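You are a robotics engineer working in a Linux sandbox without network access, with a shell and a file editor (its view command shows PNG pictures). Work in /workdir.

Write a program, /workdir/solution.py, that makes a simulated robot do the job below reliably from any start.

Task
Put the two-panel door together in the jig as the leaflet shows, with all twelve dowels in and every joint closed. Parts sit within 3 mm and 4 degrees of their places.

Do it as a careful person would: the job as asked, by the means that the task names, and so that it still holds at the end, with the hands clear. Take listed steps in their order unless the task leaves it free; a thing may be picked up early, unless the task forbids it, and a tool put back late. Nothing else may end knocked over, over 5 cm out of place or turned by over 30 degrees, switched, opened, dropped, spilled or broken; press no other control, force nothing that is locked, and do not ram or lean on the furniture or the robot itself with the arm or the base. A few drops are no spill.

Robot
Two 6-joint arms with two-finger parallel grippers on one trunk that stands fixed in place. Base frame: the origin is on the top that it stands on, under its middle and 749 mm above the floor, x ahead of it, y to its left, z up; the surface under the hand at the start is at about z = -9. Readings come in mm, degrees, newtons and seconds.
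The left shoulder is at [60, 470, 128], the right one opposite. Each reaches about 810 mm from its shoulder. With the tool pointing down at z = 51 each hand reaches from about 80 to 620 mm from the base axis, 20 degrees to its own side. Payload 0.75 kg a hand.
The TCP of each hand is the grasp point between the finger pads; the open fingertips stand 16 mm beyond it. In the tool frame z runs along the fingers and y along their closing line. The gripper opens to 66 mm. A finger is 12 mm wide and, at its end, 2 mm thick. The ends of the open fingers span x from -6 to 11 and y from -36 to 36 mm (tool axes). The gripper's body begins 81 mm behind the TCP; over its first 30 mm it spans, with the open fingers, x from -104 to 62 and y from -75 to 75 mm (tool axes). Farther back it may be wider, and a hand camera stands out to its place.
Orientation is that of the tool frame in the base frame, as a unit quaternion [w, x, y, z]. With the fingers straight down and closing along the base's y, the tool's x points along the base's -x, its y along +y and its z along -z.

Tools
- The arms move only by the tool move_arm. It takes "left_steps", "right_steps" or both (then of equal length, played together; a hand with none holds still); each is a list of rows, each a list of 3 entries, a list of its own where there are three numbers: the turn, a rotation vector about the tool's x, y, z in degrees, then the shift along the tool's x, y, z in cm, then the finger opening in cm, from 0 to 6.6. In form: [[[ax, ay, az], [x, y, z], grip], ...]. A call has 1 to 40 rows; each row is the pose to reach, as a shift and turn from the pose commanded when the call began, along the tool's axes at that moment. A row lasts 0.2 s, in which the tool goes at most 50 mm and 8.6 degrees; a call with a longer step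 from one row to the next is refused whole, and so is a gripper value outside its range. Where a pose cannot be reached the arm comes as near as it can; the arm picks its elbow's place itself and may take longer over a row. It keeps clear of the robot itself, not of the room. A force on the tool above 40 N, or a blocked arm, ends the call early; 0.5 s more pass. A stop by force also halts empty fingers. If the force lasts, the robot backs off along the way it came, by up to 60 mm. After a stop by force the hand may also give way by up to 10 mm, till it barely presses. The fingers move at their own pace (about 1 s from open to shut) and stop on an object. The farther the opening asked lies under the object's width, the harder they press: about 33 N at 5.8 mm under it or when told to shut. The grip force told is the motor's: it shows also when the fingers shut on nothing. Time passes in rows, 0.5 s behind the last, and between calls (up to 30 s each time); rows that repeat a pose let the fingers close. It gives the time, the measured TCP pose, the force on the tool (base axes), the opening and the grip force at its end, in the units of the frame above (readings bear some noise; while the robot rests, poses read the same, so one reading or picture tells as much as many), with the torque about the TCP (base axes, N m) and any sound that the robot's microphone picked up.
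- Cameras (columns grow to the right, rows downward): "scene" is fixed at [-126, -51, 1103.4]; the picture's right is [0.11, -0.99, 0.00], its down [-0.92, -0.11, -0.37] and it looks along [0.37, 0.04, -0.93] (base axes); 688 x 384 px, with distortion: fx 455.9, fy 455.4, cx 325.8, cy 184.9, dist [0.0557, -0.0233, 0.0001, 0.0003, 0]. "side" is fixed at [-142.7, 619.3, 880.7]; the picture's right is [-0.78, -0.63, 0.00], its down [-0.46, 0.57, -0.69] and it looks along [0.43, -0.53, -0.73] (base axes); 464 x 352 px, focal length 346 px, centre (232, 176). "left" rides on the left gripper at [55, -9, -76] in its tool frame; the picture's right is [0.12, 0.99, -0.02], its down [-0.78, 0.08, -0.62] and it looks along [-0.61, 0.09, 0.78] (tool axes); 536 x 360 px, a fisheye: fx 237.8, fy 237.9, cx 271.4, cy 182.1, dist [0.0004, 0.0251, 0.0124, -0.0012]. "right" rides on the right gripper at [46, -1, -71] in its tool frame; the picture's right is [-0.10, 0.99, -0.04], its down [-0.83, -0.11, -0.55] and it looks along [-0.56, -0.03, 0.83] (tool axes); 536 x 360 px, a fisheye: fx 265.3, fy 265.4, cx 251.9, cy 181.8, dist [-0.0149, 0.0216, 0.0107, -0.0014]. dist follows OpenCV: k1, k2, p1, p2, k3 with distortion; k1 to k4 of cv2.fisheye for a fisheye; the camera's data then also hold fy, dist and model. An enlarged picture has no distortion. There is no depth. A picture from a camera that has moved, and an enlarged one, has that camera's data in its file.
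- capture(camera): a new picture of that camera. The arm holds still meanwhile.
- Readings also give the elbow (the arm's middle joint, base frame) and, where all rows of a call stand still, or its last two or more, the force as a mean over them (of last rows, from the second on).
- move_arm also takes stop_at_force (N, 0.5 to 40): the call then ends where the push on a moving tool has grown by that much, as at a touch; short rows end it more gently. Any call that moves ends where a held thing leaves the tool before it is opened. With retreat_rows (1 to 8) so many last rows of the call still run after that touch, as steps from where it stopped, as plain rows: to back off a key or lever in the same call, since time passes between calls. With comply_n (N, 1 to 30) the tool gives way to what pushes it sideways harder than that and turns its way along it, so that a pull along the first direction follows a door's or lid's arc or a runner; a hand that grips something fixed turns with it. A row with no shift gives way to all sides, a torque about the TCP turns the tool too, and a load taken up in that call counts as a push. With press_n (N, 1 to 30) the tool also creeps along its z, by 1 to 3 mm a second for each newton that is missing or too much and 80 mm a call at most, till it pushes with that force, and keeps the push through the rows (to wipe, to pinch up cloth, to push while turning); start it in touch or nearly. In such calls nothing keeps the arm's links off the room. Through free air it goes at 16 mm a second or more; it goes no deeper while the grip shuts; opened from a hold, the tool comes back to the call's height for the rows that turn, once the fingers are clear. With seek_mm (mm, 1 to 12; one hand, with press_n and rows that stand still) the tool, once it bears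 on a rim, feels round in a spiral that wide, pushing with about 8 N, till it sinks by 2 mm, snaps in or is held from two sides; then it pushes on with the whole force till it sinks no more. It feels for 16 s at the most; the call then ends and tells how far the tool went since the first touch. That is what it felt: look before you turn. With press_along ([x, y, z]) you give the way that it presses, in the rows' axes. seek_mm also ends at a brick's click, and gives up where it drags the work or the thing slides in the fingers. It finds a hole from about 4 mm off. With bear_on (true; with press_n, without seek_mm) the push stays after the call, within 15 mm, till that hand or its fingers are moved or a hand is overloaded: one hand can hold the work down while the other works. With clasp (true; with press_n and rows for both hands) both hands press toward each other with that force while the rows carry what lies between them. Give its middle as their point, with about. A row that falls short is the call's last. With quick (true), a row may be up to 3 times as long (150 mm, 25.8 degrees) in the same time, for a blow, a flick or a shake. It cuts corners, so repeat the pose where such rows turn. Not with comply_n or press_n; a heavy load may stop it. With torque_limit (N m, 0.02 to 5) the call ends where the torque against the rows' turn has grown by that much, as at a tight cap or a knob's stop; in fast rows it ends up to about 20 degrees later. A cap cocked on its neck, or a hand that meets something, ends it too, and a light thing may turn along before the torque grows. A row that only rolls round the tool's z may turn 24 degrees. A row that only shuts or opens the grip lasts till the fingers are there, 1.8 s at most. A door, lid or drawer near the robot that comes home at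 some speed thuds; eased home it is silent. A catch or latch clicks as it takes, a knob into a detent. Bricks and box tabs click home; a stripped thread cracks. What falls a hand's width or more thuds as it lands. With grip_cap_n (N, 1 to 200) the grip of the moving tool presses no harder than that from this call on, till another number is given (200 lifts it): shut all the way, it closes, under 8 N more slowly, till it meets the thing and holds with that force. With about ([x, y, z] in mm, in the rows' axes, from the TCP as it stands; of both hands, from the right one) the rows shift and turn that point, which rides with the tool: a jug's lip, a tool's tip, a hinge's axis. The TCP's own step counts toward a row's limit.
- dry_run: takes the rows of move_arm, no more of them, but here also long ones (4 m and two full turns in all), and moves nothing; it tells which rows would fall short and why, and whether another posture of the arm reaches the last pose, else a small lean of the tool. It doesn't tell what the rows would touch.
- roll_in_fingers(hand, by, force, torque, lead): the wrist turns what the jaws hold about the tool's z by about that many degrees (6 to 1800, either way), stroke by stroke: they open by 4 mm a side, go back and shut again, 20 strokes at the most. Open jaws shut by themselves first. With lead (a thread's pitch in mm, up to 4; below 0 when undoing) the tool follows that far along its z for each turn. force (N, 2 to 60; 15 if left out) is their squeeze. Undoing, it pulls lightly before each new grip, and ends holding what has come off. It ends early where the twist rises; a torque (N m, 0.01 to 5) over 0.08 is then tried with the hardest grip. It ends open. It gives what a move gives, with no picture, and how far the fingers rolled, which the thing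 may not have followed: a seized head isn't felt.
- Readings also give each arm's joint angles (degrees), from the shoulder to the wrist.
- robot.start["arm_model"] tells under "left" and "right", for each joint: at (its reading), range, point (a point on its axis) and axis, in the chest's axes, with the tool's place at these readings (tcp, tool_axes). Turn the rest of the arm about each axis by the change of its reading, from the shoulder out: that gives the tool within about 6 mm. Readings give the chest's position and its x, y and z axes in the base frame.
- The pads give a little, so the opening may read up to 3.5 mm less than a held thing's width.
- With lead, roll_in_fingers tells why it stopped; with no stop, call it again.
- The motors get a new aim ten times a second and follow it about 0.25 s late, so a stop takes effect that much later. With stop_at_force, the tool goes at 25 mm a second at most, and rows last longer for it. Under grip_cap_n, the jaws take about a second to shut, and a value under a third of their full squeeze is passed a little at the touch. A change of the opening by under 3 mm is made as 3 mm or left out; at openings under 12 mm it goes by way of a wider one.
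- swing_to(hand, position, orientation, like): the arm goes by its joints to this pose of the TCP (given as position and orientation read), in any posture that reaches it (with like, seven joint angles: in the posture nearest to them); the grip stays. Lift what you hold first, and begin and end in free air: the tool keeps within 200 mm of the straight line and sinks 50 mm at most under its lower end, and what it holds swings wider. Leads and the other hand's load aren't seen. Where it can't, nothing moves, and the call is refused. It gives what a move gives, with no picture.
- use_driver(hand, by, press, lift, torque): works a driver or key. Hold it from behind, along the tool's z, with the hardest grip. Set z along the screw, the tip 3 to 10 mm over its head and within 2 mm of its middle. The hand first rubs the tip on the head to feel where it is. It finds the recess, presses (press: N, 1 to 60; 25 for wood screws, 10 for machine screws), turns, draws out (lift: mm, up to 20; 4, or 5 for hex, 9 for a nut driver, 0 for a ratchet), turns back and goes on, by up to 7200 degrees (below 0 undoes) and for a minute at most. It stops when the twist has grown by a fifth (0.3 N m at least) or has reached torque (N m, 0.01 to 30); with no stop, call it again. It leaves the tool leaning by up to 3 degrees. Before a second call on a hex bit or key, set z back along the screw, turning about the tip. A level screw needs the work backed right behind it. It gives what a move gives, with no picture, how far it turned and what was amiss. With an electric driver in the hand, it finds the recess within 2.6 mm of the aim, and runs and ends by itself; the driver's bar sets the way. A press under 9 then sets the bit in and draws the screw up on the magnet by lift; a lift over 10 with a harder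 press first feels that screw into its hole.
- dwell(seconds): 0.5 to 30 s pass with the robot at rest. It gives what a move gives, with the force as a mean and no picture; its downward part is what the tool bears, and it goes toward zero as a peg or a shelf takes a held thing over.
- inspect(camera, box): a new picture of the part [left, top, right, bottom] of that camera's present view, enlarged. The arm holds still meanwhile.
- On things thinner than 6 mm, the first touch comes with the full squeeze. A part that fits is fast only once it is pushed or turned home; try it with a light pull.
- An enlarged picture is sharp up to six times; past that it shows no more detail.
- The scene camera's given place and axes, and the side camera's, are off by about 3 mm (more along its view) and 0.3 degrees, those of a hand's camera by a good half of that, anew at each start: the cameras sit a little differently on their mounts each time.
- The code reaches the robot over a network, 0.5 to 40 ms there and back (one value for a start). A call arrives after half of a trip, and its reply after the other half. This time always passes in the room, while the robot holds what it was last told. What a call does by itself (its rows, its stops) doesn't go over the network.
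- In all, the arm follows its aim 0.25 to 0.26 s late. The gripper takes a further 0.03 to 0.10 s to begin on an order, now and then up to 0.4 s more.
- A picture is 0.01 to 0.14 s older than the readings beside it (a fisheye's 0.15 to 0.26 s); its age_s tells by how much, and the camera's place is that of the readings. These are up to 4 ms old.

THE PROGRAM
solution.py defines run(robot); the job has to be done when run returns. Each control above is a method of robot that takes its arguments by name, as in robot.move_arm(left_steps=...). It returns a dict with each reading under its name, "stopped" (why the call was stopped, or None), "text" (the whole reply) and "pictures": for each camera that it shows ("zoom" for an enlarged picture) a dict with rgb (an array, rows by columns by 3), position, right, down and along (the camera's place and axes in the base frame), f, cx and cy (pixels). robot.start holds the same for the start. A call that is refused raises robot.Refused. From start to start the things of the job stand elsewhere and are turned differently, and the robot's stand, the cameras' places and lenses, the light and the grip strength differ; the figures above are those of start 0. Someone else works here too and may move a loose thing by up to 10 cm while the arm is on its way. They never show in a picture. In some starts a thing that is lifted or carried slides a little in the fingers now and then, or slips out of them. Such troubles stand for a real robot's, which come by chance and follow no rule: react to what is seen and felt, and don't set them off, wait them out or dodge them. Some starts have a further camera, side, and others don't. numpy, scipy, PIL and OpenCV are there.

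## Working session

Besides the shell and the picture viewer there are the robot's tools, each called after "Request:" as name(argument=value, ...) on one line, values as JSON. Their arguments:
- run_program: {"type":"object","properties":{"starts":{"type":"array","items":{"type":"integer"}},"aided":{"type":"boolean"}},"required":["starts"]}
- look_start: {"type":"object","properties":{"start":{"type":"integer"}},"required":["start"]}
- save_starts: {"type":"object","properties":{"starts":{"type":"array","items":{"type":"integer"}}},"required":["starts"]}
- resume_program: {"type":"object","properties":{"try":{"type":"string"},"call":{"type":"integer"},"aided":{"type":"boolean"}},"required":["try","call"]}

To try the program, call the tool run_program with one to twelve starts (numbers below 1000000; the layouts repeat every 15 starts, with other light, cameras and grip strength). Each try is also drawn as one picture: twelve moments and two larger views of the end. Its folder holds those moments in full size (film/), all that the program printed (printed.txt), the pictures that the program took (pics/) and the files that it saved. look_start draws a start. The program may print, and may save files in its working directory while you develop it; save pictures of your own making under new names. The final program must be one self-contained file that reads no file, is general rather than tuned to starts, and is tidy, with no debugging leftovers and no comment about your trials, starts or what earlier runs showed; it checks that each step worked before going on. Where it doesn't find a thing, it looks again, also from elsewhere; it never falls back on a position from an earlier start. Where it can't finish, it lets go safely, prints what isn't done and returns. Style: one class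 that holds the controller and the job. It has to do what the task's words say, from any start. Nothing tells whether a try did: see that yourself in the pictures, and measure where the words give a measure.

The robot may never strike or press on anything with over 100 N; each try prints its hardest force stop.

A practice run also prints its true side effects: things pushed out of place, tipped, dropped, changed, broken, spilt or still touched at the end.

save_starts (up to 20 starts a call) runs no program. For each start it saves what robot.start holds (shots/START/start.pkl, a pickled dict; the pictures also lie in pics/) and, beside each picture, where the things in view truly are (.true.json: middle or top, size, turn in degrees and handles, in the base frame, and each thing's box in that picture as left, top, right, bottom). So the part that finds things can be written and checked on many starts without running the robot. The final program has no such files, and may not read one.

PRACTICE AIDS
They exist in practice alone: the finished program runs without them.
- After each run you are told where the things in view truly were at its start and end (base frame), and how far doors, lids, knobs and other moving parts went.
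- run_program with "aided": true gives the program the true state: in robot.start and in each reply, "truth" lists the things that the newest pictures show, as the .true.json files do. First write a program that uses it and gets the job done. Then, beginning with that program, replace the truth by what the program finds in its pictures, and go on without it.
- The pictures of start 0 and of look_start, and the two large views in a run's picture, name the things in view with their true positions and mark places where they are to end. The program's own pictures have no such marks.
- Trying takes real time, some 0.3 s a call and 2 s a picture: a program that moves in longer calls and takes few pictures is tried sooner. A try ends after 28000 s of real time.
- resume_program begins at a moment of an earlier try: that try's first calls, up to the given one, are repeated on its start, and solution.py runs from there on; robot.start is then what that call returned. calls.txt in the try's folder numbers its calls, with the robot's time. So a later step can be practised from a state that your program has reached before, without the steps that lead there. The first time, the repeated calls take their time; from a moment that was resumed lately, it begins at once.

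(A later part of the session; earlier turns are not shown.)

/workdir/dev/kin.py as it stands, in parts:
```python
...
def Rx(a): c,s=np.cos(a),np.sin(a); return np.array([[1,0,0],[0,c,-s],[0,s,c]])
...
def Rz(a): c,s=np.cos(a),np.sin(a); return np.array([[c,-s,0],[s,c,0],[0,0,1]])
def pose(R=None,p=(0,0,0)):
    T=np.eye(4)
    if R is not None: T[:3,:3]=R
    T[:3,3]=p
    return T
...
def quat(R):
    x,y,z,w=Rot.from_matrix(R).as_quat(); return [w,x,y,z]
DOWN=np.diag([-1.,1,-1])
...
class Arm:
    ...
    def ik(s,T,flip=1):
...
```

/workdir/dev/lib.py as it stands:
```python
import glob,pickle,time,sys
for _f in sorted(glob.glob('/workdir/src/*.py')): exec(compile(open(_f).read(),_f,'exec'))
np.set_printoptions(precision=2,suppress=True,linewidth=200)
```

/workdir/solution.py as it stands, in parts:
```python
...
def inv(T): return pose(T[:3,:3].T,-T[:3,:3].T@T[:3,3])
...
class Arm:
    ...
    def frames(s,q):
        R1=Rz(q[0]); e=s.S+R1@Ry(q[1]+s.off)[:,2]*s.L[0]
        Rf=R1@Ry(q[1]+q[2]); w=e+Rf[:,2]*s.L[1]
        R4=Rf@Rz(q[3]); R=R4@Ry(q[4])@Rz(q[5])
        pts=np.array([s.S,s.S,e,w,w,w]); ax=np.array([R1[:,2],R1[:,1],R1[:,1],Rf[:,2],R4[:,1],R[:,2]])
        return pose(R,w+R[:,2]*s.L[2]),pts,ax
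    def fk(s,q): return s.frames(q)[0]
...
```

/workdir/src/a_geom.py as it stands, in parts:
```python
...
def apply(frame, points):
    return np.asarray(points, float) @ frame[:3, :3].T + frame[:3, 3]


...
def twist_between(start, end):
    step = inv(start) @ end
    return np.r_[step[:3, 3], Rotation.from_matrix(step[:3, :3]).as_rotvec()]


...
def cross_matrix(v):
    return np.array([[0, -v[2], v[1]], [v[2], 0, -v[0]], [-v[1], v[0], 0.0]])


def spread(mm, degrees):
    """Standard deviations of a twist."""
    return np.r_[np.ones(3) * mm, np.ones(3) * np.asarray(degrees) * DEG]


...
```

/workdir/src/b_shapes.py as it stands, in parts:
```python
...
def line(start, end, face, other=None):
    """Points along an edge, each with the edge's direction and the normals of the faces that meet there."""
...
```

View /tmp/a.png

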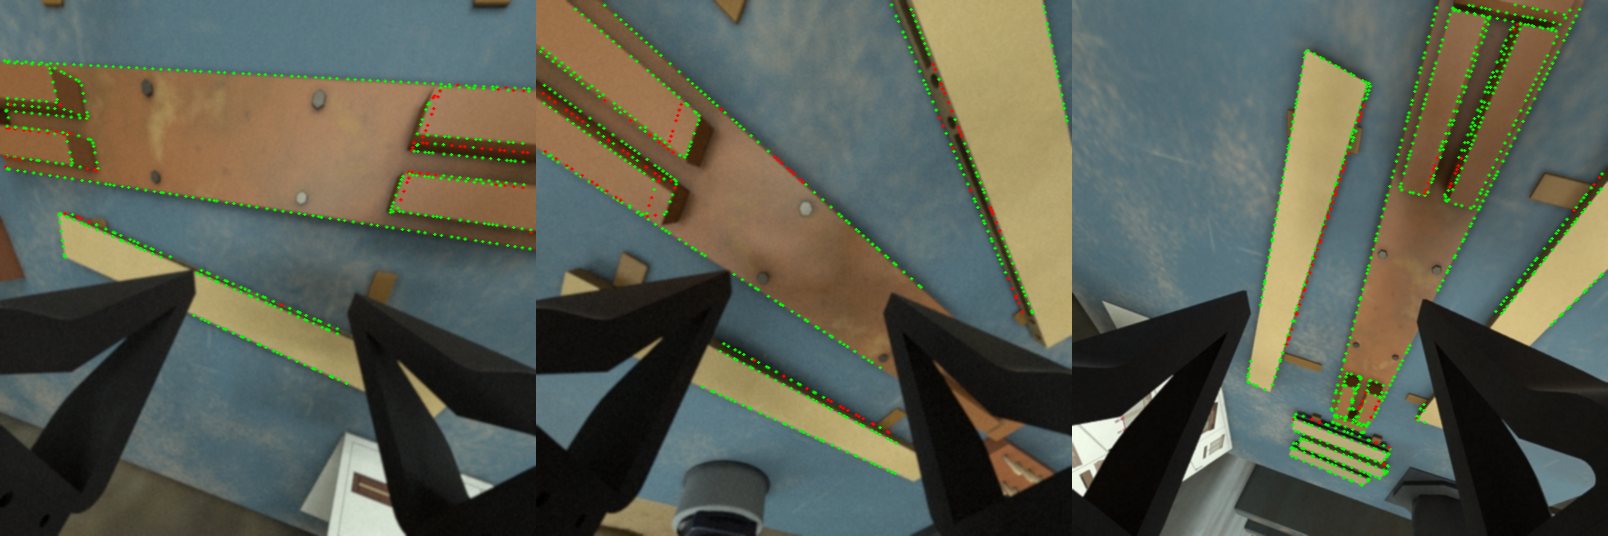

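```bash
cd /workdir
cat > dev/t3.py <<'E'
exec(open('/workdir/dev/lib.py').read())
sys.path.insert(0,'dev'); import kin
def grav(a,q):
    T,p,ax=a.frames(q); tau=np.zeros(6)
    for m,c,n in((0.8,p[1]+.6*(p[2]-p[1]),2),(.7,p[2]+.6*(p[3]-p[2]),3),(0.9,apply(T,[-10,0,-110]),6)):
        tau[:n]+=(np.cross(c-p[:n],[0,0,-9.81*m])*ax[:n]).sum(1)/1000
    return tau
def jac(a,q):
    T,p,ax=a.frames(q); R=T[:3,:3]
    return np.r_[R.T@np.cross(ax,T[:3,3]-p).T,R.T@ax.T]
if __name__=='__main__':
 for st in (4,):
    V=pickle.load(open(f'/tmp/cal{st}.pkl','rb')); d=pickle.load(open(f'shots/{st}/start.pkl','rb'))
    for h in('left','right'):
        a=kin.Arm(h,d)
        for v in V[:50]:
            if v['h']!=h or v['sup'][0]<.87: continue
            Tr=a.fk(v['q']); Tt=v['T']@inv(v['C'])@Tr; e=twist_between(Tr,Tt)
            print(h[0],(v['q']/DEG).round().astype(int),(e/spread(1,1)).round(1),(np.linalg.solve(jac(a,v['q']),e)/DEG).round(1),grav(a,v['q'])[1:].round(2),''.join('+' if x>0 else '-' for x in v['mv']['qc']-v['mv']['q0']))
E
python3 dev/t3.py | sed 's/  */ /g'
```

```text
l [-57 12 76 -3 65 110] [ 4.2 -6.8 -3.1 0.1 -0.2 -1. ] [ 0.9 -1.1 1.4 -0.6 -0.1 0.1] [6.72 4.21 0.12 0.32 0.04] ---+-+
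l [-77 5 114 33 62 -14] [10.6 -1.2 -0.2 0.2 0.3 -0.7] [-0. -1.6 2.2 -0.1 -0.3 -0.9] [ 5.28 3.56 -0.34 0.01 0.04] --++--
l [-59 5 104 12 49 92] [ 5. -7.7 -2.8 0.1 -0. -0.8] [ 0.9 -1.3 1.5 -0.4 -0.2 0.3] [ 5.72 3.97 -0.04 0.29 0.03] ++---+
l [-50 21 91 -60 53 -61] [-0.2 2.4 -6.7 0.4 -0.3 -0.9] [ 0.4 -1.3 1.4 0. -0.2 -0.6] [ 7.28 3.91 0.45 0. -0.03] +-+---
l [-58 3 98 -18 66 -74] [ 1.6 4.6 -3.1 0.1 0. -0.9] [ 0. -1.1 1. -0.1 0. -0.9] [ 5.57 4.03 0.14 0.19 -0.03] --+++-
l [-65 14 85 -7 44 114] [ 3.6 -6.9 -4.1 0.1 -0.1 -0.8] [ 0.8 -1.2 1.7 -0.7 -0.3 0.4] [6.94 4.28 0.15 0.44 0.05] -+-+-+
l [-50 25 60 -24 103 20] [ 8.7 0.1 -1.5 0. -0.4 -0.7] [ 0.6 -2.2 3.4 0. -1.2 0.3] [ 7.54 3.83 0.35 -0.02 -0.04] ++--+-
l [-60 7 82 10 72 24] [ 9.2 -1.6 -2.1 0.2 -0. -0.7] [ 0.4 -1.8 2.5 -0.3 -0.7 -0.3] [ 6.17 4.22 -0.09 0.33 0.03] --++-+
l [-62 19 84 -20 80 -70] [ 2.1 5.9 -1. 0.2 0. -0.8] [ 0. -1.4 1.8 -0.1 -0.6 -0.6] [ 6.89 3.78 0.18 -0.02 -0. ] -+--++
l [-82 15 79 28 71 28] [ 7.3 -5.6 -1.2 0.2 0.1 -0.4] [-0. -1.7 2.8 0.1 -0.8 -0.9] [ 6.91 4.17 -0.3 0.25 0.05] -+--+-
l [-62 10 96 16 72 6] [ 9. 0. 0.1 0.1 0. -0.7] [ 0.3 -1.6 2.2 -0.1 -0.6 -0.6] [ 6.11 3.84 -0.19 0.09 0.02] +-+-+-
l [-62 21 60 -4 108 -50] [ 5.3 4.8 0.4 0.1 0. -0.6] [-0.1 -1.7 2.6 -0.1 -0.8 -0.6] [ 7.12 3.77 -0.01 -0.07 0.01] -+--+-
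l [-66 36 41 16 96 88] [ 4.9 -7. 0.4 0.2 -0.2 -0.6] [ 0.5 -2.4 4.3 -0.3 -1.7 -0.6] [ 8.46 3.88 -0.13 0.1 0.01] -+-+-+
l [-54 13 75 3 66 105] [ 5.5 -7.4 -3.1 0. -0.2 -0.7] [ 1. -1.3 1.7 -0.7 -0.4 0.5] [6.78 4.2 0.05 0.32 0.04] -+-+-+
l [-45 10 87 -21 100 11] [ 8.1 1.9 -1.5 0.1 -0.1 -0.7] [ 0.6 -1.5 1.6 0. -0. -0.1] [ 6.03 3.71 0.29 -0.15 -0.03] ++--++
l [-26 25 89 -45 80 -18] [ 2.8 4.4 -6.4 0.3 -0.1 -0.8] [ 0.9 -1.1 1.2 0. 0.3 -0.1] [ 7.23 3.5 0.48 -0.18 -0.05] +++---
l [-78 15 88 23 78 -42] [ 8.7 3.1 0.3 0. 0.3 -0.6] [-0.2 -1.5 2.4 -0.1 -0.6 -1.2] [ 6.62 3.85 -0.34 0.03 0.03] --+-+-
r [ 31 21 99 61 62 -10] [-0. 5.4 4. -0. 1.1 2. ] [ 0.6 0.8 -1.6 -0.4 1. 3.2] [ 6.97 3.6 -0.5 -0.14 0.07] -+++--
r [ 61 13 86 -8 68 -34] [-1.9 0.5 2.2 -0.5 0.9 1.9] [ 0.2 1.1 -1.3 -0.1 1.3 2.1] [ 6.63 4.1 0.05 0.25 -0.02] +---+-
r [74 31 66 1 67 38] [-2.3 1.9 2.1 0.8 0.8 1.9] [ 0.1 1.7 -2.8 -0.2 2.2 2.1] [8.34 4.14 0.04 0.29 0.02] +---++
r [48 26 76 44 57 35] [0.4 4. 4.3 0.8 0.8 2. ] [ 0.4 1.5 -2.6 -0.9 1.6 3.4] [ 7.99 4.18 -0.39 0.22 0.06] --++--
r [71 27 74 4 71 59] [-1.8 3.3 1.4 1. 0.3 1.9] [ 0.1 1.6 -2.5 -0.3 2. 2.2] [7.83 3.97 0.03 0.15 0.01] ++--++
r [ 53 10 95 12 36 -94] [-0.6 0.8 4.5 -1.1 -0.1 2. ] [ 0.1 1. -1.1 -0. 1.2 2. ] [ 6.5 4.24 -0.18 0.48 -0.05] --++--
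r [63 26 79 20 68 50] [-1.4 3.6 1. 1.1 0.7 2.2] [ 0.1 1.6 -2.8 -0.4 2.3 2.8] [ 7.71 3.89 -0.18 0.12 0.03] ++-+--
r [ 59 33 49 5 108 42] [-1.6 4. -1.1 0.8 0.6 2. ] [ 0.3 2.3 -3.9 -0.1 2.7 2.4] [ 8.11 3.78 -0.01 -0.07 -0. ] -+--+-
r [ 49 19 93 39 58 -16] [-1.7 3.5 2.7 -0.1 1. 2. ] [ 0.5 0.9 -1.6 -0.6 1.3 3.1] [ 7.01 3.9 -0.39 0.12 0.05] --++--
r [ 71 1 94 -16 85 -5] [-2.6 -0.3 0. 0. 1.1 1.9] [ 0.1 1.2 -1.5 -0.1 1.4 1.9] [ 5.29 3.97 0.21 0.09 -0.02] +-+-++
r [65 34 59 11 76 97] [ 0.1 4.5 1.7 1.3 -0.4 2. ] [ 0. 2.4 -4.2 -0.3 3.1 2.4] [ 8.49 4.01 -0.06 0.13 0.01] -+-+-+
r [ 56 -10 118 17 51 40] [-0.4 4.1 2.7 0.9 0.7 1.9] [ 0.5 1.4 -1.6 -0.5 1.1 2.7] [ 4.21 4.01 -0.1 0.31 0.04] --++--
r [ 69 22 66 -16 75 -21] [-1.6 -0. 2.8 -0.3 1. 1.9] [ 0. 1.3 -1.8 -0. 1.6 1.8] [ 7.61 4.2 0.17 0.31 -0.03] ++--+-
r [ 73 1 105 -32 54 -25] [-5.9 -2.5 4.3 -0.3 1.3 1.7] [ 0.4 2.1 -2.3 -0.5 1.7 2.2] [ 5.39 4.1 0.28 0.27 -0.05] +-+---
r [51 17 83 -1 82 1] [-2.6 3.7 -0.6 0.5 1. 1.9] [ 0.7 1.2 -1.9 -0.4 1.7 2.6] [ 6.86 3.88 0.01 0.06 -0. ] -+-+++
r [62 0 87 0 93 35] [-3.2 3.1 -0.2 0.8 1. 2. ] [ 0.1 1.7 -2.1 -0. 1.6 2.1] [5.22 3.95 0.04 0.07 0. ] +-++++
r [38 17 98 26 80 56] [ 2.2 5.2 -0.2 1. 0.4 2. ] [ 0.6 1.3 -2. -0.1 1.5 2.9] [ 6.35 3.39 -0.25 -0.18 -0. ] -+++-+
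r [50 18 95 36 58 4] [-1.1 4.3 2.4 0.3 1. 2. ] [ 0.5 1. -1.8 -0.6 1.4 3.1] [ 6.87 3.83 -0.33 0.12 0.05] ++-+--
```

```bash
cd /workdir; cat > dev/t4.py <<'E'
exec(open('/workdir/dev/t3.py').read().split("if __name__")[0])
def feats(a,v):
    q=v['q']; J=jac(a,q); T=a.fk(q); R=T[:3,:3]; g=grav(a,q); d=np.sign(v['mv']['qc']-v['mv']['q0'])
    W=np.zeros((6,7)); W[:3,:3]=R.T; W[:3,3:6]=-R.T@cross_matrix(T[:3,3]-[300,0,0])*DEG; W[3:,3:6]=R.T*DEG; W[:3,6]=R.T@(apply(T,[50,0,-74])-[300,0,0])/100
    return dict(world=W,off=J*DEG,tool=np.diag(spread(1,1)),comp=(J*g*DEG)[:,1:5],lashg=(J*np.tanh(g/.02)*DEG)[:,3:],lashd=J*d*DEG,gain=J*q*DEG,sin=np.c_[J*np.sin(q),J*np.cos(q)]*DEG)
sig=dict(world=[8,8,8,.5,.5,.5,.3],off=1.5,tool=[2,2,2,2,2,2],comp=1,lashg=.5,lashd=.5,gain=.5,sin=.5)
for st in (4,7,9):
    V=pickle.load(open(f'/tmp/cal{st}.pkl','rb')); d=pickle.load(open(f'shots/{st}/start.pkl','rb'))
    for use in (['off'],['off','tool'],['off','tool','comp'],['off','tool','comp','lashg'],['off','tool','comp','lashd'],['off','tool','comp','gain'],['off','tool','comp','sin']):
        A=[];b=[];Wt=[]
        for v in V:
            a=kin.Arm(v['h'],d); F=feats(a,v); Tr=a.fk(v['q']); M=inv(Tr)@v['C']; e=twist_between(Tr,v['T']@inv(M))
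            own=np.hstack([F[k] for k in use]); A.append(np.hstack([F['world'],own*(v['h']=='left'),own*(v['h']=='right')])); b.append(e)
            Ad=np.zeros((6,6)); Ad[:3,:3]=Ad[3:,3:]=M[:3,:3]; Ad[:3,3:]=cross_matrix(M[:3,3])@M[:3,:3]
            Wt.append(np.linalg.inv(Ad@v['doubt']@Ad.T+np.diag(spread(.2,.04)**2)))
        so=np.concatenate([np.ones(F[k].shape[1])*sig[k] for k in use]); P=np.diag(1/np.r_[sig['world'],so,so]**2)
        A=np.array(A);b=np.array(b);Wt=np.array(Wt); w=np.ones(len(b))
        for it in range(8):
            x=np.linalg.solve(np.einsum('n,nia,nij,njb->ab',w,A,Wt,A)+P,np.einsum('n,nia,nij,nj->a',w,A,Wt,b))
            r=b-A@x; chi=np.einsum('ni,nij,nj->n',r,Wt,r); w=1/(1+chi/max(10,np.median(chi)*2))
        print(st,use,'chi %.1f'%np.median(chi),1.48*np.median(abs(r),0)/spread(1,1))
        if len(use)>=3:
            n=len(so); k0=0 if len(use)==3 else 16
            if len(use)==3: print('   world',x[:7])
            print('   L',x[7+k0:7+n]); print('   R',x[7+n+k0:])
E
python3 dev/t4.py | sed 's/  */ /g'
```

```text
4 ['off'] chi 56.0 [1.81 1.44 0.42 0.1 0.14 0.07]
4 ['off', 'tool'] chi 4.7 [0.26 0.42 0.3 0.08 0.09 0.04]
4 ['off', 'tool', 'comp'] chi 3.9 [0.26 0.33 0.29 0.07 0.08 0.05]
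 world [ 2.17 8.38 1.05 0.14 -0.21 0.31 0.09]
 L [-0.11 0.18 0.02 -0.42 -0.25 -0.18 2.78 -1.03 -1.18 0.01 -0.01 -0.32 -0. 0.03 0.05 0.09]
 R [-0.24 0. 0.37 -0.04 1.1 0.73 0.61 1.77 -0.7 0.06 -0.1 1.31 0.02 -0.05 0.05 0.01]
4 ['off', 'tool', 'comp', 'lashg'] chi 3.9 [0.25 0.33 0.29 0.08 0.08 0.04]
 L [-0. 0. 0.]
 R [-0.01 0.01 -0.01]
4 ['off', 'tool', 'comp', 'lashd'] chi 4.0 [0.26 0.34 0.26 0.08 0.08 0.04]
 L [ 0.01 -0.02 -0.02 -0. -0.04 0. ]
 R [-0. -0. -0.01 -0.01 -0.02 -0. ]
4 ['off', 'tool', 'comp', 'gain'] chi 3.8 [0.27 0.32 0.24 0.08 0.07 0.04]
 L [-0.02 -0.1 -0.07 0.08 -0.07 -0. ]
 R [-0.04 -0.26 -0.14 -0.13 -0.09 0.01]
4 ['off', 'tool', 'comp', 'sin'] chi 3.4 [0.23 0.32 0.26 0.07 0.07 0.04]
 L [-0.1 -0.1 -0.3 0.18 0.08 0. 0.05 0.14 0.01 -0.07 0.1 0.02]
 R [ 0.12 -0.18 0.05 -0.03 -0.1 0. 0.14 0.08 0.15 0.16 0.07 -0.01]
7 ['off'] chi 50.9 [1.26 1.27 0.5 0.23 0.17 0.09]
7 ['off', 'tool'] chi 8.3 [0.5 0.37 0.33 0.12 0.12 0.06]
7 ['off', 'tool', 'comp'] chi 6.0 [0.36 0.34 0.33 0.12 0.1 0.05]
 world [ 1.33 -8.65 -1.01 -0.28 0.25 -0.56 -0.06]
 L [ 0.9 -0.84 0.83 -1.27 0.37 1.06 1.03 -1.36 2.62 0.12 0.02 1.88 0.02 -0.06 0.26 -0.21]
 R [ 0.47 -0.06 -0.26 -0.08 -1.73 -1.29 -1.34 0.15 -1.61 0.18 -0.17 -2.29 -0. 0.1 0.01 0.14]
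7 ['off', 'tool', 'comp', 'lashg'] chi 6.4 [0.34 0.34 0.3 0.11 0.09 0.04]
 L [-0.01 -0.03 0. ]
 R [ 0.02 -0.01 -0.03]
7 ['off', 'tool', 'comp', 'lashd'] chi 5.4 [0.35 0.32 0.32 0.12 0.1 0.05]
 L [-0. -0.02 -0.01 0. -0. -0.01]
 R [ 0. -0.01 -0.01 -0.01 -0. -0. ]
7 ['off', 'tool', 'comp', 'gain'] chi 5.4 [0.38 0.29 0.34 0.11 0.1 0.05]
 L [ 0.09 0.09 -0.08 -0.22 -0.06 -0.01]
 R [ 0.03 -0.07 -0.06 -0.16 -0.06 -0. ]
7 ['off', 'tool', 'comp', 'sin'] chi 5.0 [0.34 0.33 0.33 0.11 0.09 0.05]
 L [ 0.03 -0.28 -0.04 -0.26 -0.13 -0.01 0.08 -0.31 0.08 -0.06 0.05 0.01]
 R [-0.24 0.17 -0.03 -0.24 -0.22 0. -0.19 0.15 0.06 -0.07 -0.01 -0.03]
9 ['off'] chi 36.4 [0.88 1.22 0.45 0.11 0.16 0.09]
9 ['off', 'tool'] chi 9.7 [0.46 0.61 0.33 0.1 0.12 0.07]
9 ['off', 'tool', 'comp'] chi 8.1 [0.36 0.61 0.32 0.08 0.12 0.06]
 world [ 6.08 -2.99 -3.93 -0.09 0.54 -0.46 -0.04]
 L [ 0.23 -1.08 0.46 0.29 0.69 0.88 0.33 -1.7 0.2 0.05 0.04 1.56 0.03 -0.05 0.05 -0.17]
 R [-1.23 -0.68 -0.16 4.27 -0.28 -0.19 -0.93 -0.47 -1.12 -0.02 -0.1 -0.35 0.01 0.02 -0.09 0.03]
9 ['off', 'tool', 'comp', 'lashg'] chi 8.1 [0.37 0.56 0.32 0.09 0.12 0.05]
 L [0.04 0. 0.03]
 R [ 0.02 -0.02 -0.06]
9 ['off', 'tool', 'comp', 'lashd'] chi 8.1 [0.31 0.61 0.25 0.08 0.11 0.05]
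 L [ 0.02 -0.02 -0.05 -0.01 0. 0.01]
 R [ 0. 0.02 0.02 -0.02 0.01 -0.02]
9 ['off', 'tool', 'comp', 'gain'] chi 8.8 [0.4 0.52 0.26 0.09 0.1 0.06]
 L [ 0.11 0.02 -0.31 0.01 -0.11 -0.01]
 R [-0.07 -0.12 -0.13 -0.2 -0.08 -0.02]
9 ['off', 'tool', 'comp', 'sin'] chi 8.1 [0.41 0.46 0.27 0.1 0.09 0.06]
 L [-0.03 -0.31 0.24 -0.05 0.27 -0.02 0.15 -0.49 0.37 0.09 0.27 -0.01]
 R [-0.26 -0.2 -0.03 -0.17 -0.1 -0.03 -0.08 0.02 0.14 0.14 0.05 -0.02]
```

```bash
cd /workdir
cat > dev/t5.py <<'E'
exec(open('/workdir/dev/t3.py').read().split("if __name")[0])
def gf(a,q):
    T,p,ax=a.frames(q); out=[]
    for c,n in ((p[2],2),(p[3],3),(p[3]+100*T[:3,2],6),(p[3]+100*T[:3,0],6)):
        t=np.zeros(6); t[:n]=(np.cross(c-p[:n],[0,0,-9.81])*ax[:n]).sum(1)/1000
        if n==6: t-=out[1]
        out.append(t)
    return np.array(out).T
for st in (4,7,9):
    D=pickle.load(open(f'runs/005_start{st}/log.pkl','rb'))
    for h in('left','right'):
        a=kin.Arm(h,D['start']); M=[l for l in D['log'] if l['kind']=='move' and l['h']==h]
        E=np.array([a.q(m['r'])-m['qc'] for m in M])/DEG; dq=np.array([m['qc']-m['q0'] for m in M]); Gf=np.array([gf(a,a.q(m['r'])) for m in M])
        tau=[]
        for m in M:
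            T,p,ax=a.frames(a.q(m['r'])); tau.append(np.cross(ax,T[:3,3]-p)@m['r'][h+'_ft_force']/1000+ax@m['r'][h+'_torque'])
        tau=np.array(tau); g=np.array([grav(a,a.q(m['r'])) for m in M])
        s=''
        for j in range(6):
            k=abs(dq[:,j])>.04
            X=np.c_[np.sign(dq[k,j]),g[k,j]+1e-9]; x=np.linalg.lstsq(X,E[k,j],rcond=1e-5)[0]; r=E[k,j]-X@x
            X2=np.c_[np.sign(dq[k,j]),Gf[k,j]]; x2=np.linalg.lstsq(X2,E[k,j],rcond=1e-5)[0]; r2=E[k,j]-X2@x2
            s+=' | f%.2f g%.2f sd %.2f/%.2f t%.2f'%(x[0],x[1],r.std(),r2.std(),(tau[k,j]*np.sign(dq[k,j])).mean())
            if st==4 and h=='right': print(j,x2)
        print(st,h,s)
E
python3 dev/t5.py
```

```text
4 left  | f-0.18 g0.00 sd 0.17/0.17 t-0.07 | f-0.60 g0.17 sd 0.31/0.28 t0.05 | f-0.45 g0.10 sd 0.41/0.38 t-1.43 | f-0.05 g0.83 sd 0.14/0.14 t-0.03 | f-0.14 g0.32 sd 0.21/0.20 t0.22 | f-0.30 g-2.19 sd 0.19/0.19 t-0.07
0 [-0.29  0.    0.    0.    0.  ]
1 [-0.68  0.26  0.18  0.13  0.07]
2 [-0.59 -0.    0.13  0.16 -0.07]
3 [-0.11 -0.    0.    0.76 -0.09]
4 [-0.11  0.    0.    0.4  -0.11]
5 [-0.29  0.    0.    0.    0.02]
4 right  | f-0.29 g-0.00 sd 0.30/0.30 t-0.07 | f-0.62 g0.16 sd 0.21/0.19 t0.10 | f-0.58 g0.11 sd 0.25/0.24 t-1.61 | f-0.11 g0.94 sd 0.19/0.19 t0.01 | f-0.10 g0.59 sd 0.20/0.20 t0.35 | f-0.29 g-0.22 sd 0.23/0.23 t-0.05
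7 left  | f-0.30 g0.00 sd 0.20/0.20 t0.03 | f-0.62 g0.16 sd 0.30/0.27 t0.21 | f-0.57 g0.13 sd 0.37/0.36 t-1.71 | f-0.14 g0.73 sd 0.12/0.12 t0.05 | f-0.11 g0.60 sd 0.19/0.19 t0.75 | f-0.38 g-3.00 sd 0.19/0.19 t-0.06
7 right  | f-0.16 g0.00 sd 0.18/0.18 t-0.18 | f-0.66 g0.16 sd 0.24/0.23 t0.09 | f-0.44 g0.10 sd 0.33/0.33 t-1.57 | f-0.13 g0.82 sd 0.16/0.15 t-0.07 | f-0.09 g0.47 sd 0.17/0.17 t0.30 | f-0.44 g1.05 sd 0.22/0.22 t-0.07
9 left  | f-0.27 g0.00 sd 0.15/0.15 t-0.15 | f-0.65 g0.15 sd 0.21/0.21 t0.08 | f-0.49 g0.12 sd 0.26/0.25 t-1.72 | f-0.13 g0.62 sd 0.18/0.18 t-0.04 | f-0.09 g0.92 sd 0.23/0.23 t0.85 | f-0.31 g-1.02 sd 0.21/0.21 t-0.06
9 right  | f-0.29 g-0.00 sd 0.22/0.22 t-0.16 | f-0.54 g0.16 sd 0.20/0.18 t-0.03 | f-0.35 g0.12 sd 0.18/0.18 t-1.31 | f-0.06 g0.88 sd 0.25/0.24 t-0.03 | f-0.13 g0.50 sd 0.17/0.16 t0.43 | f-0.35 g-2.91 sd 0.26/0.26 t-0.06
```

```bash
cd /workdir; python3 - <<'E'
import pickle,numpy as np
np.set_printoptions(precision=2,suppress=True,linewidth=200)
for s in range(0,6):
    d=pickle.load(open(f'shots/{s}/start.pkl','rb'))
    o=[]
    for h in('left','right'):
        m=d['arm_model'][h]; o+=list((np.array(m['at'])[[0,1,3,4,5,6]]/(360/4096))%1); P=np.array(m['point']); o+=[np.linalg.norm(P[3]-P[1]),np.linalg.norm(P[5]-P[3]),np.linalg.norm(m['tcp']-P[5])]
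    print(np.array(o))
E
cat > dev/servo.py <<'E'
def run(robot):
    arms={h:Arm(h,robot.start) for h in ('left','right')}
    log=[]; cmd={}
    def strip(r): return {k:v for k,v in r.items() if k not in('pictures','text')}
    def swing(h,q):
        T=arms[h].fk(q); r=robot.swing_to(hand=h,position=list(T[:3,3]),orientation=quat(T[:3,:3])); cmd[h]=q
    def play(tag,ds):
        kw={}
        for h,a in arms.items():
            T0=a.fk(cmd[h]); rows=[]
            for d in ds:
                D=inv(T0)@a.fk(base[h]+np.radians(d)); rows.append([list(np.degrees(Rot.from_matrix(D[:3,:3]).as_rotvec())),list(D[:3,3]/10),6.6])
            kw[h+'_steps']=rows; cmd[h]=base[h]+np.radians(ds[-1])
        r=robot.move_arm(**kw); log.append(dict(tag=tag,cmd=dict(cmd),r=strip(r),d=ds[-1]))
    base={}
    for h,sy in(('right',-1),('left',1)):
        base[h]=arms[h].ik(pose(Rx(-sy*.4)@Rz(-sy*np.pi/2)@DOWN,(300,sy*130,230))); swing(h,base[h])
    tk=360/4096
    for k in list(range(1,21))+list(range(19,-21,-1))+list(range(-19,1)): play('ramp',[k*tk])
    rng=np.random.default_rng(0)
    for i in range(12):
        c=rng.uniform(-1,1,6); play('dither',[c+a*(-1)**k for k,a in enumerate(np.linspace(1,0,11))])
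    for i in range(12):
        c=rng.uniform(-1,1,6); sg=(-1)**i; play('slow%+d'%sg,[c-sg*a for a in (1.5,3,2.5,1.8,1.2,.8,.5,.25,.1,0)])
    pickle.dump(dict(log=log,base=base),open('log.pkl','wb'))
E
cat dev/kin.py dev/servo.py > solution.py
```

```text
[  0.14   0.02   0.51   0.02   0.06   0.77 305.82 300.05 199.66   0.32   0.25   0.99   0.09   0.05   0.38 305.91 299.94 199.73]
[  0.45   0.12   0.65   0.34   0.18   0.48 305.85 300.04 199.77   0.13   0.29   0.61   0.89   0.96   0.86 305.87 300.06 199.74]
[  0.36   0.45   0.2    0.68   0.37   0.45 305.9  300.03 199.75   0.55   0.14   0.26   0.57   0.59   0.93 305.92 300.   199.75]
[  0.96   0.77   0.2    0.23   0.76   0.38 305.87 299.99 199.66   0.5    0.38   0.99   0.43   0.6    0.33 305.92 300.08 199.74]
[  0.19   0.25   0.96   0.57   0.04   0.05 305.88 299.95 199.75   0.6    0.88   0.55   0.2    0.91   0.67 305.88 300.04 199.75]
[  0.04   0.14   0.85   0.02   0.48   0.35 305.84 299.99 199.75   0.38   0.11   0.31   0.23   0.26   0.2  305.9  300.03 199.75]
```

Request:
run_program(starts=[7])

```text
start 7: the program ran to its end; ended at 127 s after 106 calls; force stops 0; side effects: none; picture: runs/006_start7/film.png
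truly, at the start (base frame, mm): door stile middle [423.0, -42.0, 7.0], turned -78.0 degrees; door stile middle [233.0, 10.0, 8.0], turned -89.0 degrees; single-grooved rail middle [324.0, 247.0, 13.0], turned -87.0 degrees; twin-grooved rail middle [325.0, 312.0, 13.0], turned -93.0 degrees; single-grooved rail middle [331.0, 396.0, 13.0], turned -103.0 degrees; door panel middle [352.0, -393.0, 93.0], turned -94.0 degrees; door panel middle [412.0, -396.0, 93.0], turned -94.0 degrees; fluted dowel middle [221.0, -313.0, 20.0], turned -94.0 degrees; fluted dowel middle [219.0, -342.0, 20.0], turned -94.0 degrees; fluted dowel middle [216.0, -398.0, 20.0], turned -94.0 degrees; fluted dowel middle [214.0, -426.0, 20.0], turned -94.0 degrees; fluted dowel middle [212.0, -454.0, 20.0], turned -94.0 degrees; fluted dowel middle [253.0, -316.0, 20.0], turned -94.0 degrees; fluted dowel middle [244.0, -456.0, 20.0], turned -94.0 degrees; door leaflet middle [683.0, 291.0, 123.0], turned -95.0 degrees
truly, at the end (base frame, mm): door stile middle [423.0, -42.0, 7.0], turned -78.0 degrees; door stile middle [233.0, 10.0, 8.0], turned -89.0 degrees; single-grooved rail middle [324.0, 247.0, 13.0], turned -87.0 degrees; twin-grooved rail middle [325.0, 312.0, 13.0], turned -93.0 degrees; single-grooved rail middle [331.0, 396.0, 13.0], turned -103.0 degrees; door panel middle [352.0, -393.0, 93.0], turned -94.0 degrees; door panel middle [412.0, -396.0, 93.0], turned -94.0 degrees; door leaflet middle [683.0, 291.0, 123.0], turned -95.0 degrees
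```

```bash
cd /workdir; cat > dev/plot.py <<'E'
def plot(panels,fn,ncol=3,W=440,H=260):
    out=np.full((H*((len(panels)+ncol-1)//ncol),W*ncol,3),255,np.uint8)
    cols=[(200,0,0),(0,0,220),(0,150,0),(150,0,150),(0,150,150),(0,0,0)]
    for k,(title,series) in enumerate(panels):
        im=out[(k//ncol)*H:(k//ncol+1)*H,(k%ncol)*W:(k%ncol+1)*W]
        A=np.concatenate([np.c_[x,y] for x,y in series]); lo,hi=A.min(0),A.max(0); hi=np.maximum(hi,lo+1e-6)
        f=lambda x,y:np.c_[45+(np.array(x)-lo[0])/(hi[0]-lo[0])*(W-55),H-20-(np.array(y)-lo[1])/(hi[1]-lo[1])*(H-40)].round().astype(np.int32)
        for ax in(0,1):
            st=10**np.floor(np.log10((hi-lo)[ax]/2.5)); st*=1 if (hi-lo)[ax]/st<8 else 2 if (hi-lo)[ax]/st<15 else 5
            for t in np.arange(np.ceil(lo[ax]/st)*st,hi[ax],st):
                p=f([t,t],[lo[1],hi[1]]) if ax==0 else f([lo[0],hi[0]],[t,t]); cv2.line(im,tuple(p[0]),tuple(p[1]),(220,220,220))
                cv2.putText(im,'%g'%round(t,6),(p[0][0]-10,H-6) if ax==0 else (2,p[0][1]+4),0,.35,(0,0,0))
        for (x,y),c in zip(series,cols):
            p=f(x,y); cv2.polylines(im,[p],False,c,1,cv2.LINE_AA)
            for u in p: cv2.circle(im,tuple(u),1,c,-1)
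        cv2.putText(im,title,(50,12),0,.42,(0,0,0))
    cv2.imwrite(fn,out)
E
cat > dev/t6.py <<'E'
exec(open('/workdir/dev/t3.py').read().split("if __name")[0]); exec(open('dev/plot.py').read())
D=pickle.load(open('runs/006_start7/log.pkl','rb')); d=pickle.load(open('shots/7/start.pkl','rb')); L=D['log']
arms={h:kin.Arm(h,d) for h in('left','right')}
R=[l for l in L if l['tag']=='ramp']
def tq(a,r):
    T,p,ax=a.frames(a.q(r)); return np.cross(ax,T[:3,3]-p)@r[a.name+'_ft_force']/1000+ax@r[a.name+'_torque']
plot([('j%d'%j,[([l['d'] for l in R],[(a.q(l['r'])-D['base'][h])[j]/DEG for l in R]) for h,a in arms.items()]) for j in range(6)]+
 [('tau%d vs cmd-q'%j,[([(l['cmd'][h]-a.q(l['r']))[j]/DEG for l in R],[tq(a,l['r'])[j] for l in R]) for h,a in arms.items()]) for j in range(6)],'/tmp/a.png')
for tag in('dither','slow+1','slow-1'):
    for h,a in arms.items():
        E=np.array([a.q(l['r'])-l['cmd'][h] for l in L if l['tag']==tag])/DEG; print(tag,h,E.mean(0),E.std(0))
print(grav(arms['right'],D['base']['right']))
E
python3 dev/t6.py
```

```text
dither left [0.01 0.9  0.51 0.16 0.12 0.05] [0.16 0.13 0.25 0.07 0.15 0.19]
dither right [-0.02  0.9   0.62 -0.19  0.06 -0.08] [0.12 0.14 0.15 0.08 0.19 0.15]
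slow+1 left [-0.3   0.28  0.15  0.06 -0.03 -0.06] [0.1  0.12 0.13 0.14 0.14 0.15]
slow+1 right [-0.25  0.33  0.18 -0.45 -0.06 -0.24] [0.12 0.07 0.16 0.07 0.19 0.2 ]
slow-1 left [0.29 1.54 0.79 0.37 0.4  0.38] [0.08 0.08 0.12 0.13 0.17 0.14]
slow-1 right [0.25 1.54 0.85 0.03 0.21 0.08] [0.14 0.11 0.22 0.06 0.17 0.25]
[ 0.    5.31  4.17 -0.26  0.27  0.  ]
```

View /tmp/a.png

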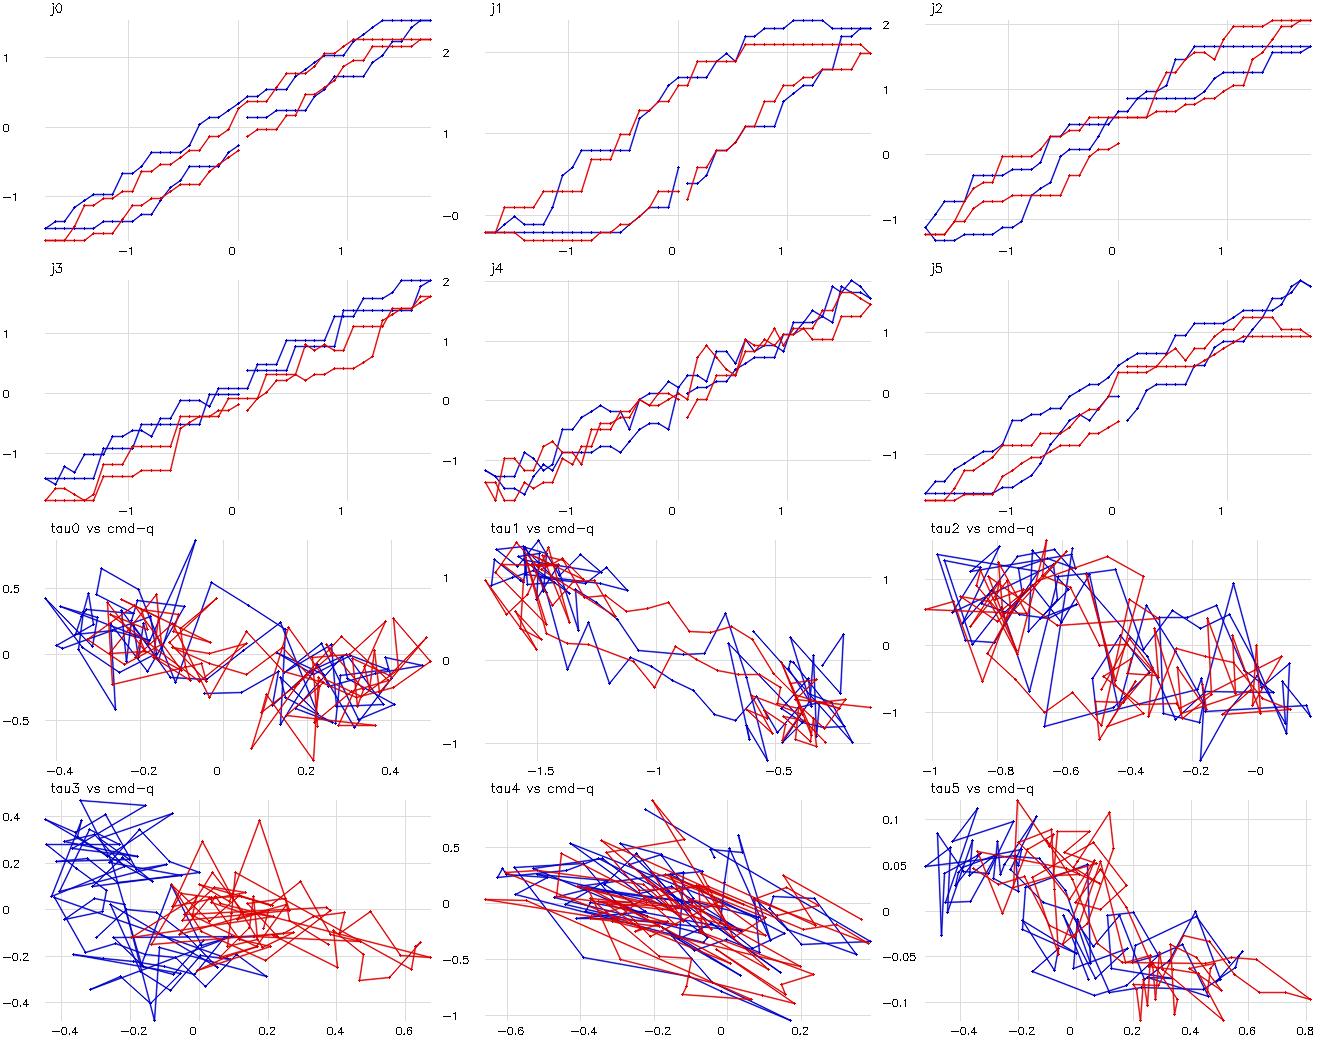

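```bash
cd /workdir; python3 - <<'E'
s=open('dev/servo.py').read()
s=s[:s.index("    tk=360")]
s+='''    tk=360/4096; a=arms['right']
    def show(tag,r):
        T,p,ax=a.frames(a.q(r)); tq=np.cross(ax,T[:3,3]-p)@r['right_ft_force']/1000+ax@r['right_torque']
        print(tag,(np.degrees(a.q(r)-base['right'])).round(1),tq.round(1)[1:5],r['right_position'])
    d=np.zeros(6)
    for k in range(6):
        d=d+tk; play('a',[d]); show('all',log[-1]['r'])
        if k>2: show('   dw',robot.dwell(seconds=.5))
    for k in range(3): play('a',[d]); show('same',log[-1]['r'])
    for j in (4,2,3):
        for k in range(9):
            d=d.copy(); d[j]+=tk; play('a',[d]); show('j%d'%j,log[-1]['r'])
'''
open('dev/servo2.py','w').write(s)
E
cat dev/kin.py dev/servo2.py > solution.py
```

```text
(no output)
```

Request:
run_program(starts=[7])

```text
start 7: the program ran to its end; ended at 33 s after 41 calls; force stops 0; side effects: none; picture: runs/007_start7/film.png
truly, at the start (base frame, mm): door stile middle [423.0, -42.0, 7.0], turned -78.0 degrees; door stile middle [233.0, 10.0, 8.0], turned -89.0 degrees; single-grooved rail middle [324.0, 247.0, 13.0], turned -87.0 degrees; twin-grooved rail middle [325.0, 312.0, 13.0], turned -93.0 degrees; single-grooved rail middle [331.0, 396.0, 13.0], turned -103.0 degrees; door panel middle [352.0, -393.0, 93.0], turned -94.0 degrees; door panel middle [412.0, -396.0, 93.0], turned -94.0 degrees; fluted dowel middle [221.0, -313.0, 20.0], turned -94.0 degrees; fluted dowel middle [219.0, -342.0, 20.0], turned -94.0 degrees; fluted dowel middle [216.0, -398.0, 20.0], turned -94.0 degrees; fluted dowel middle [214.0, -426.0, 20.0], turned -94.0 degrees; fluted dowel middle [212.0, -454.0, 20.0], turned -94.0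 degrees; fluted dowel middle [253.0, -316.0, 20.0], turned -94.0 degrees; fluted dowel middle [244.0, -456.0, 20.0], turned -94.0 degrees; door leaflet middle [683.0, 291.0, 123.0], turned -95.0 degrees
truly, at the end (base frame, mm): door stile middle [423.0, -42.0, 7.0], turned -78.0 degrees; door stile middle [233.0, 10.0, 8.0], turned -89.0 degrees; single-grooved rail middle [324.0, 247.0, 13.0], turned -87.0 degrees; twin-grooved rail middle [325.0, 312.0, 13.0], turned -93.0 degrees; single-grooved rail middle [331.0, 396.0, 13.0], turned -103.0 degrees; door panel middle [352.0, -393.0, 93.0], turned -94.0 degrees; door panel middle [412.0, -396.0, 93.0], turned -94.0 degrees; door leaflet middle [683.0, 291.0, 123.0], turned -95.0 degrees
-0.5 -0.2 -0.1] [297.6, -130.9, 219.8]
   dw [-0.   0.9  0.7  0.2  0.3  0.3] [-0.4 -0.2  0.  -0. ] [297.6, -130.9, 219.8]
all [0.2 1.1 0.8 0.4 0.7 0.4] [ 0.   0.3 -0.2  0.2] [295.4, -131.0, 217.0]
   dw [0.2 1.1 0.8 0.4 0.7 0.4] [-0.3  0.2 -0.1  0.2] [295.3, -131.0, 216.9]
same [0.2 1.1 0.8 0.4 0.7 0.4] [-0.2  0.3  0.   0.3] [295.3, -131.0, 216.9]
same [0.2 1.1 0.8 0.4 0.7 0.4] [-0.3  0.2 -0.   0.2] [295.3, -131.0, 216.9]
same [0.2 1.1 0.8 0.4 0.7 0.4] [-0.4  0.4 -0.1  0.4] [295.3, -131.0, 216.9]
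j4 [0.2 1.1 0.8 0.4 0.7 0.4] [-0.4  0.3 -0.   0.4] [295.3, -131.0, 216.9]
j4 [0.2 1.1 0.8 0.4 0.7 0.3] [-0.3 -0.6 -0.1 -0.3] [295.3, -131.1, 216.9]
j4 [0.2 1.1 0.8 0.4 0.7 0.3] [-0.6 -0.9 -0.  -0.3] [295.3, -131.1, 216.9]
j4 [0.2 1.1 0.8 0.4 0.7 0.3] [-0.3 -0.6 -0.1 -0.3] [295.3, -131.1, 216.9]
j4 [0.4 1.1 0.8 0.3 0.8 0.3] [-1.  -0.9  0.1 -0.2] [294.3, -130.9, 216.9]
j4 [0.4 1.1 0.8 0.3 0.8 0.3] [-0.2 -0.5  0.1 -0.3] [294.3, -130.9, 216.9]
j4 [0.4 1.1 0.8 0.3 0.9 0.3] [-0.6 -1.   0.3 -0.4] [294.1, -131.2, 216.8]
j4 [0.4 1.1 0.8 0.3 0.9 0.3] [-0.2 -0.7 -0.  -0.5] [294.1, -131.2, 216.8]
j4 [0.4 1.1 0.9 0.3 0.9 0.3] [-0.6 -0.9 -0.1 -0.4] [294.0, -131.3, 216.6]
j2 [0.4 1.1 1.  0.3 0.9 0.3] [-0.5 -1.   0.1 -0.5] [293.8, -131.4, 216.1]
j2 [0.4 1.1 1.1 0.3 0.9 0.3] [-0.3 -1.   0.1 -0.6] [293.2, -132.0, 215.1]
j2 [0.4 1.1 1.1 0.4 1.2 0.4] [-0.5 -0.8  0.2 -0.3] [292.4, -132.3, 214.9]
j2 [0.4 1.1 1.2 0.4 1.1 0.3] [-0.8 -1.1  0.  -0.3] [292.4, -132.3, 214.7]
j2 [0.4 1.1 1.5 0.4 1.  0.3] [-0.3 -1.1 -0.2 -0.5] [291.9, -132.9, 212.6]
j2 [0.4 1.1 1.5 0.4 1.  0.3] [-0.6 -1.3  0.  -0.6] [291.9, -132.9, 212.5]
j2 [0.4 1.1 1.5 0.1 1.3 0.6] [-0.2  0.7 -0.2  0.6] [291.1, -134.0, 212.4]
j2 [0.6 1.1 1.5 0.1 1.3 0.6] [-0.4 -0.3 -0.1 -0. ] [290.7, -133.6, 212.1]
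j2 [0.6 1.1 1.6 0.1 1.2 0.6] [-0.6 -1.1 -0.  -0.4] [290.9, -133.5, 211.8]
j3 [0.6 1.1 1.6 0.1 1.2 0.6] [-0.4 -1.1 -0.  -0.5] [290.9, -133.5, 211.7]
j3 [0.6 1.1 1.6 0.1 1.2 0.6] [-0.4 -0.8 -0.  -0.3] [290.9, -133.5, 211.7]
j3 [0.6 1.1 1.6 0.1 1.4 0.7] [-0.2  0.  -0.1  0.1] [289.8, -133.7, 211.8]
j3 [0.6 1.1 1.6 0.7 1.3 0.7] [-0.6 -0.5  0.   0. ] [288.7, -132.3, 212.3]
j3 [0.6 1.1 1.6 0.7 1.2 0.7] [-0.1 -0.6  0.  -0.3] [288.8, -132.0, 212.4]
j3 [0.6 1.1 1.6 0.7 1.2 0.7] [-0.5 -0.7  0.  -0.2] [288.8, -132.0, 212.4]
j3 [0.6 1.1 1.6 0.7 1.2 0.7] [-0.6 -0.7 -0.  -0.2] [288.8, -132.0, 212.5]
j3 [0.6 1.1 1.6 0.7 1.2 0.7] [-0.8 -0.6  0.  -0. ] [288.8, -132.0, 212.5]
j3 [0.6 1.1 1.6 0.7 1.2 0.7] [-0.5 -0.6  0.  -0.1] [288.8, -132.0, 212.5]
```

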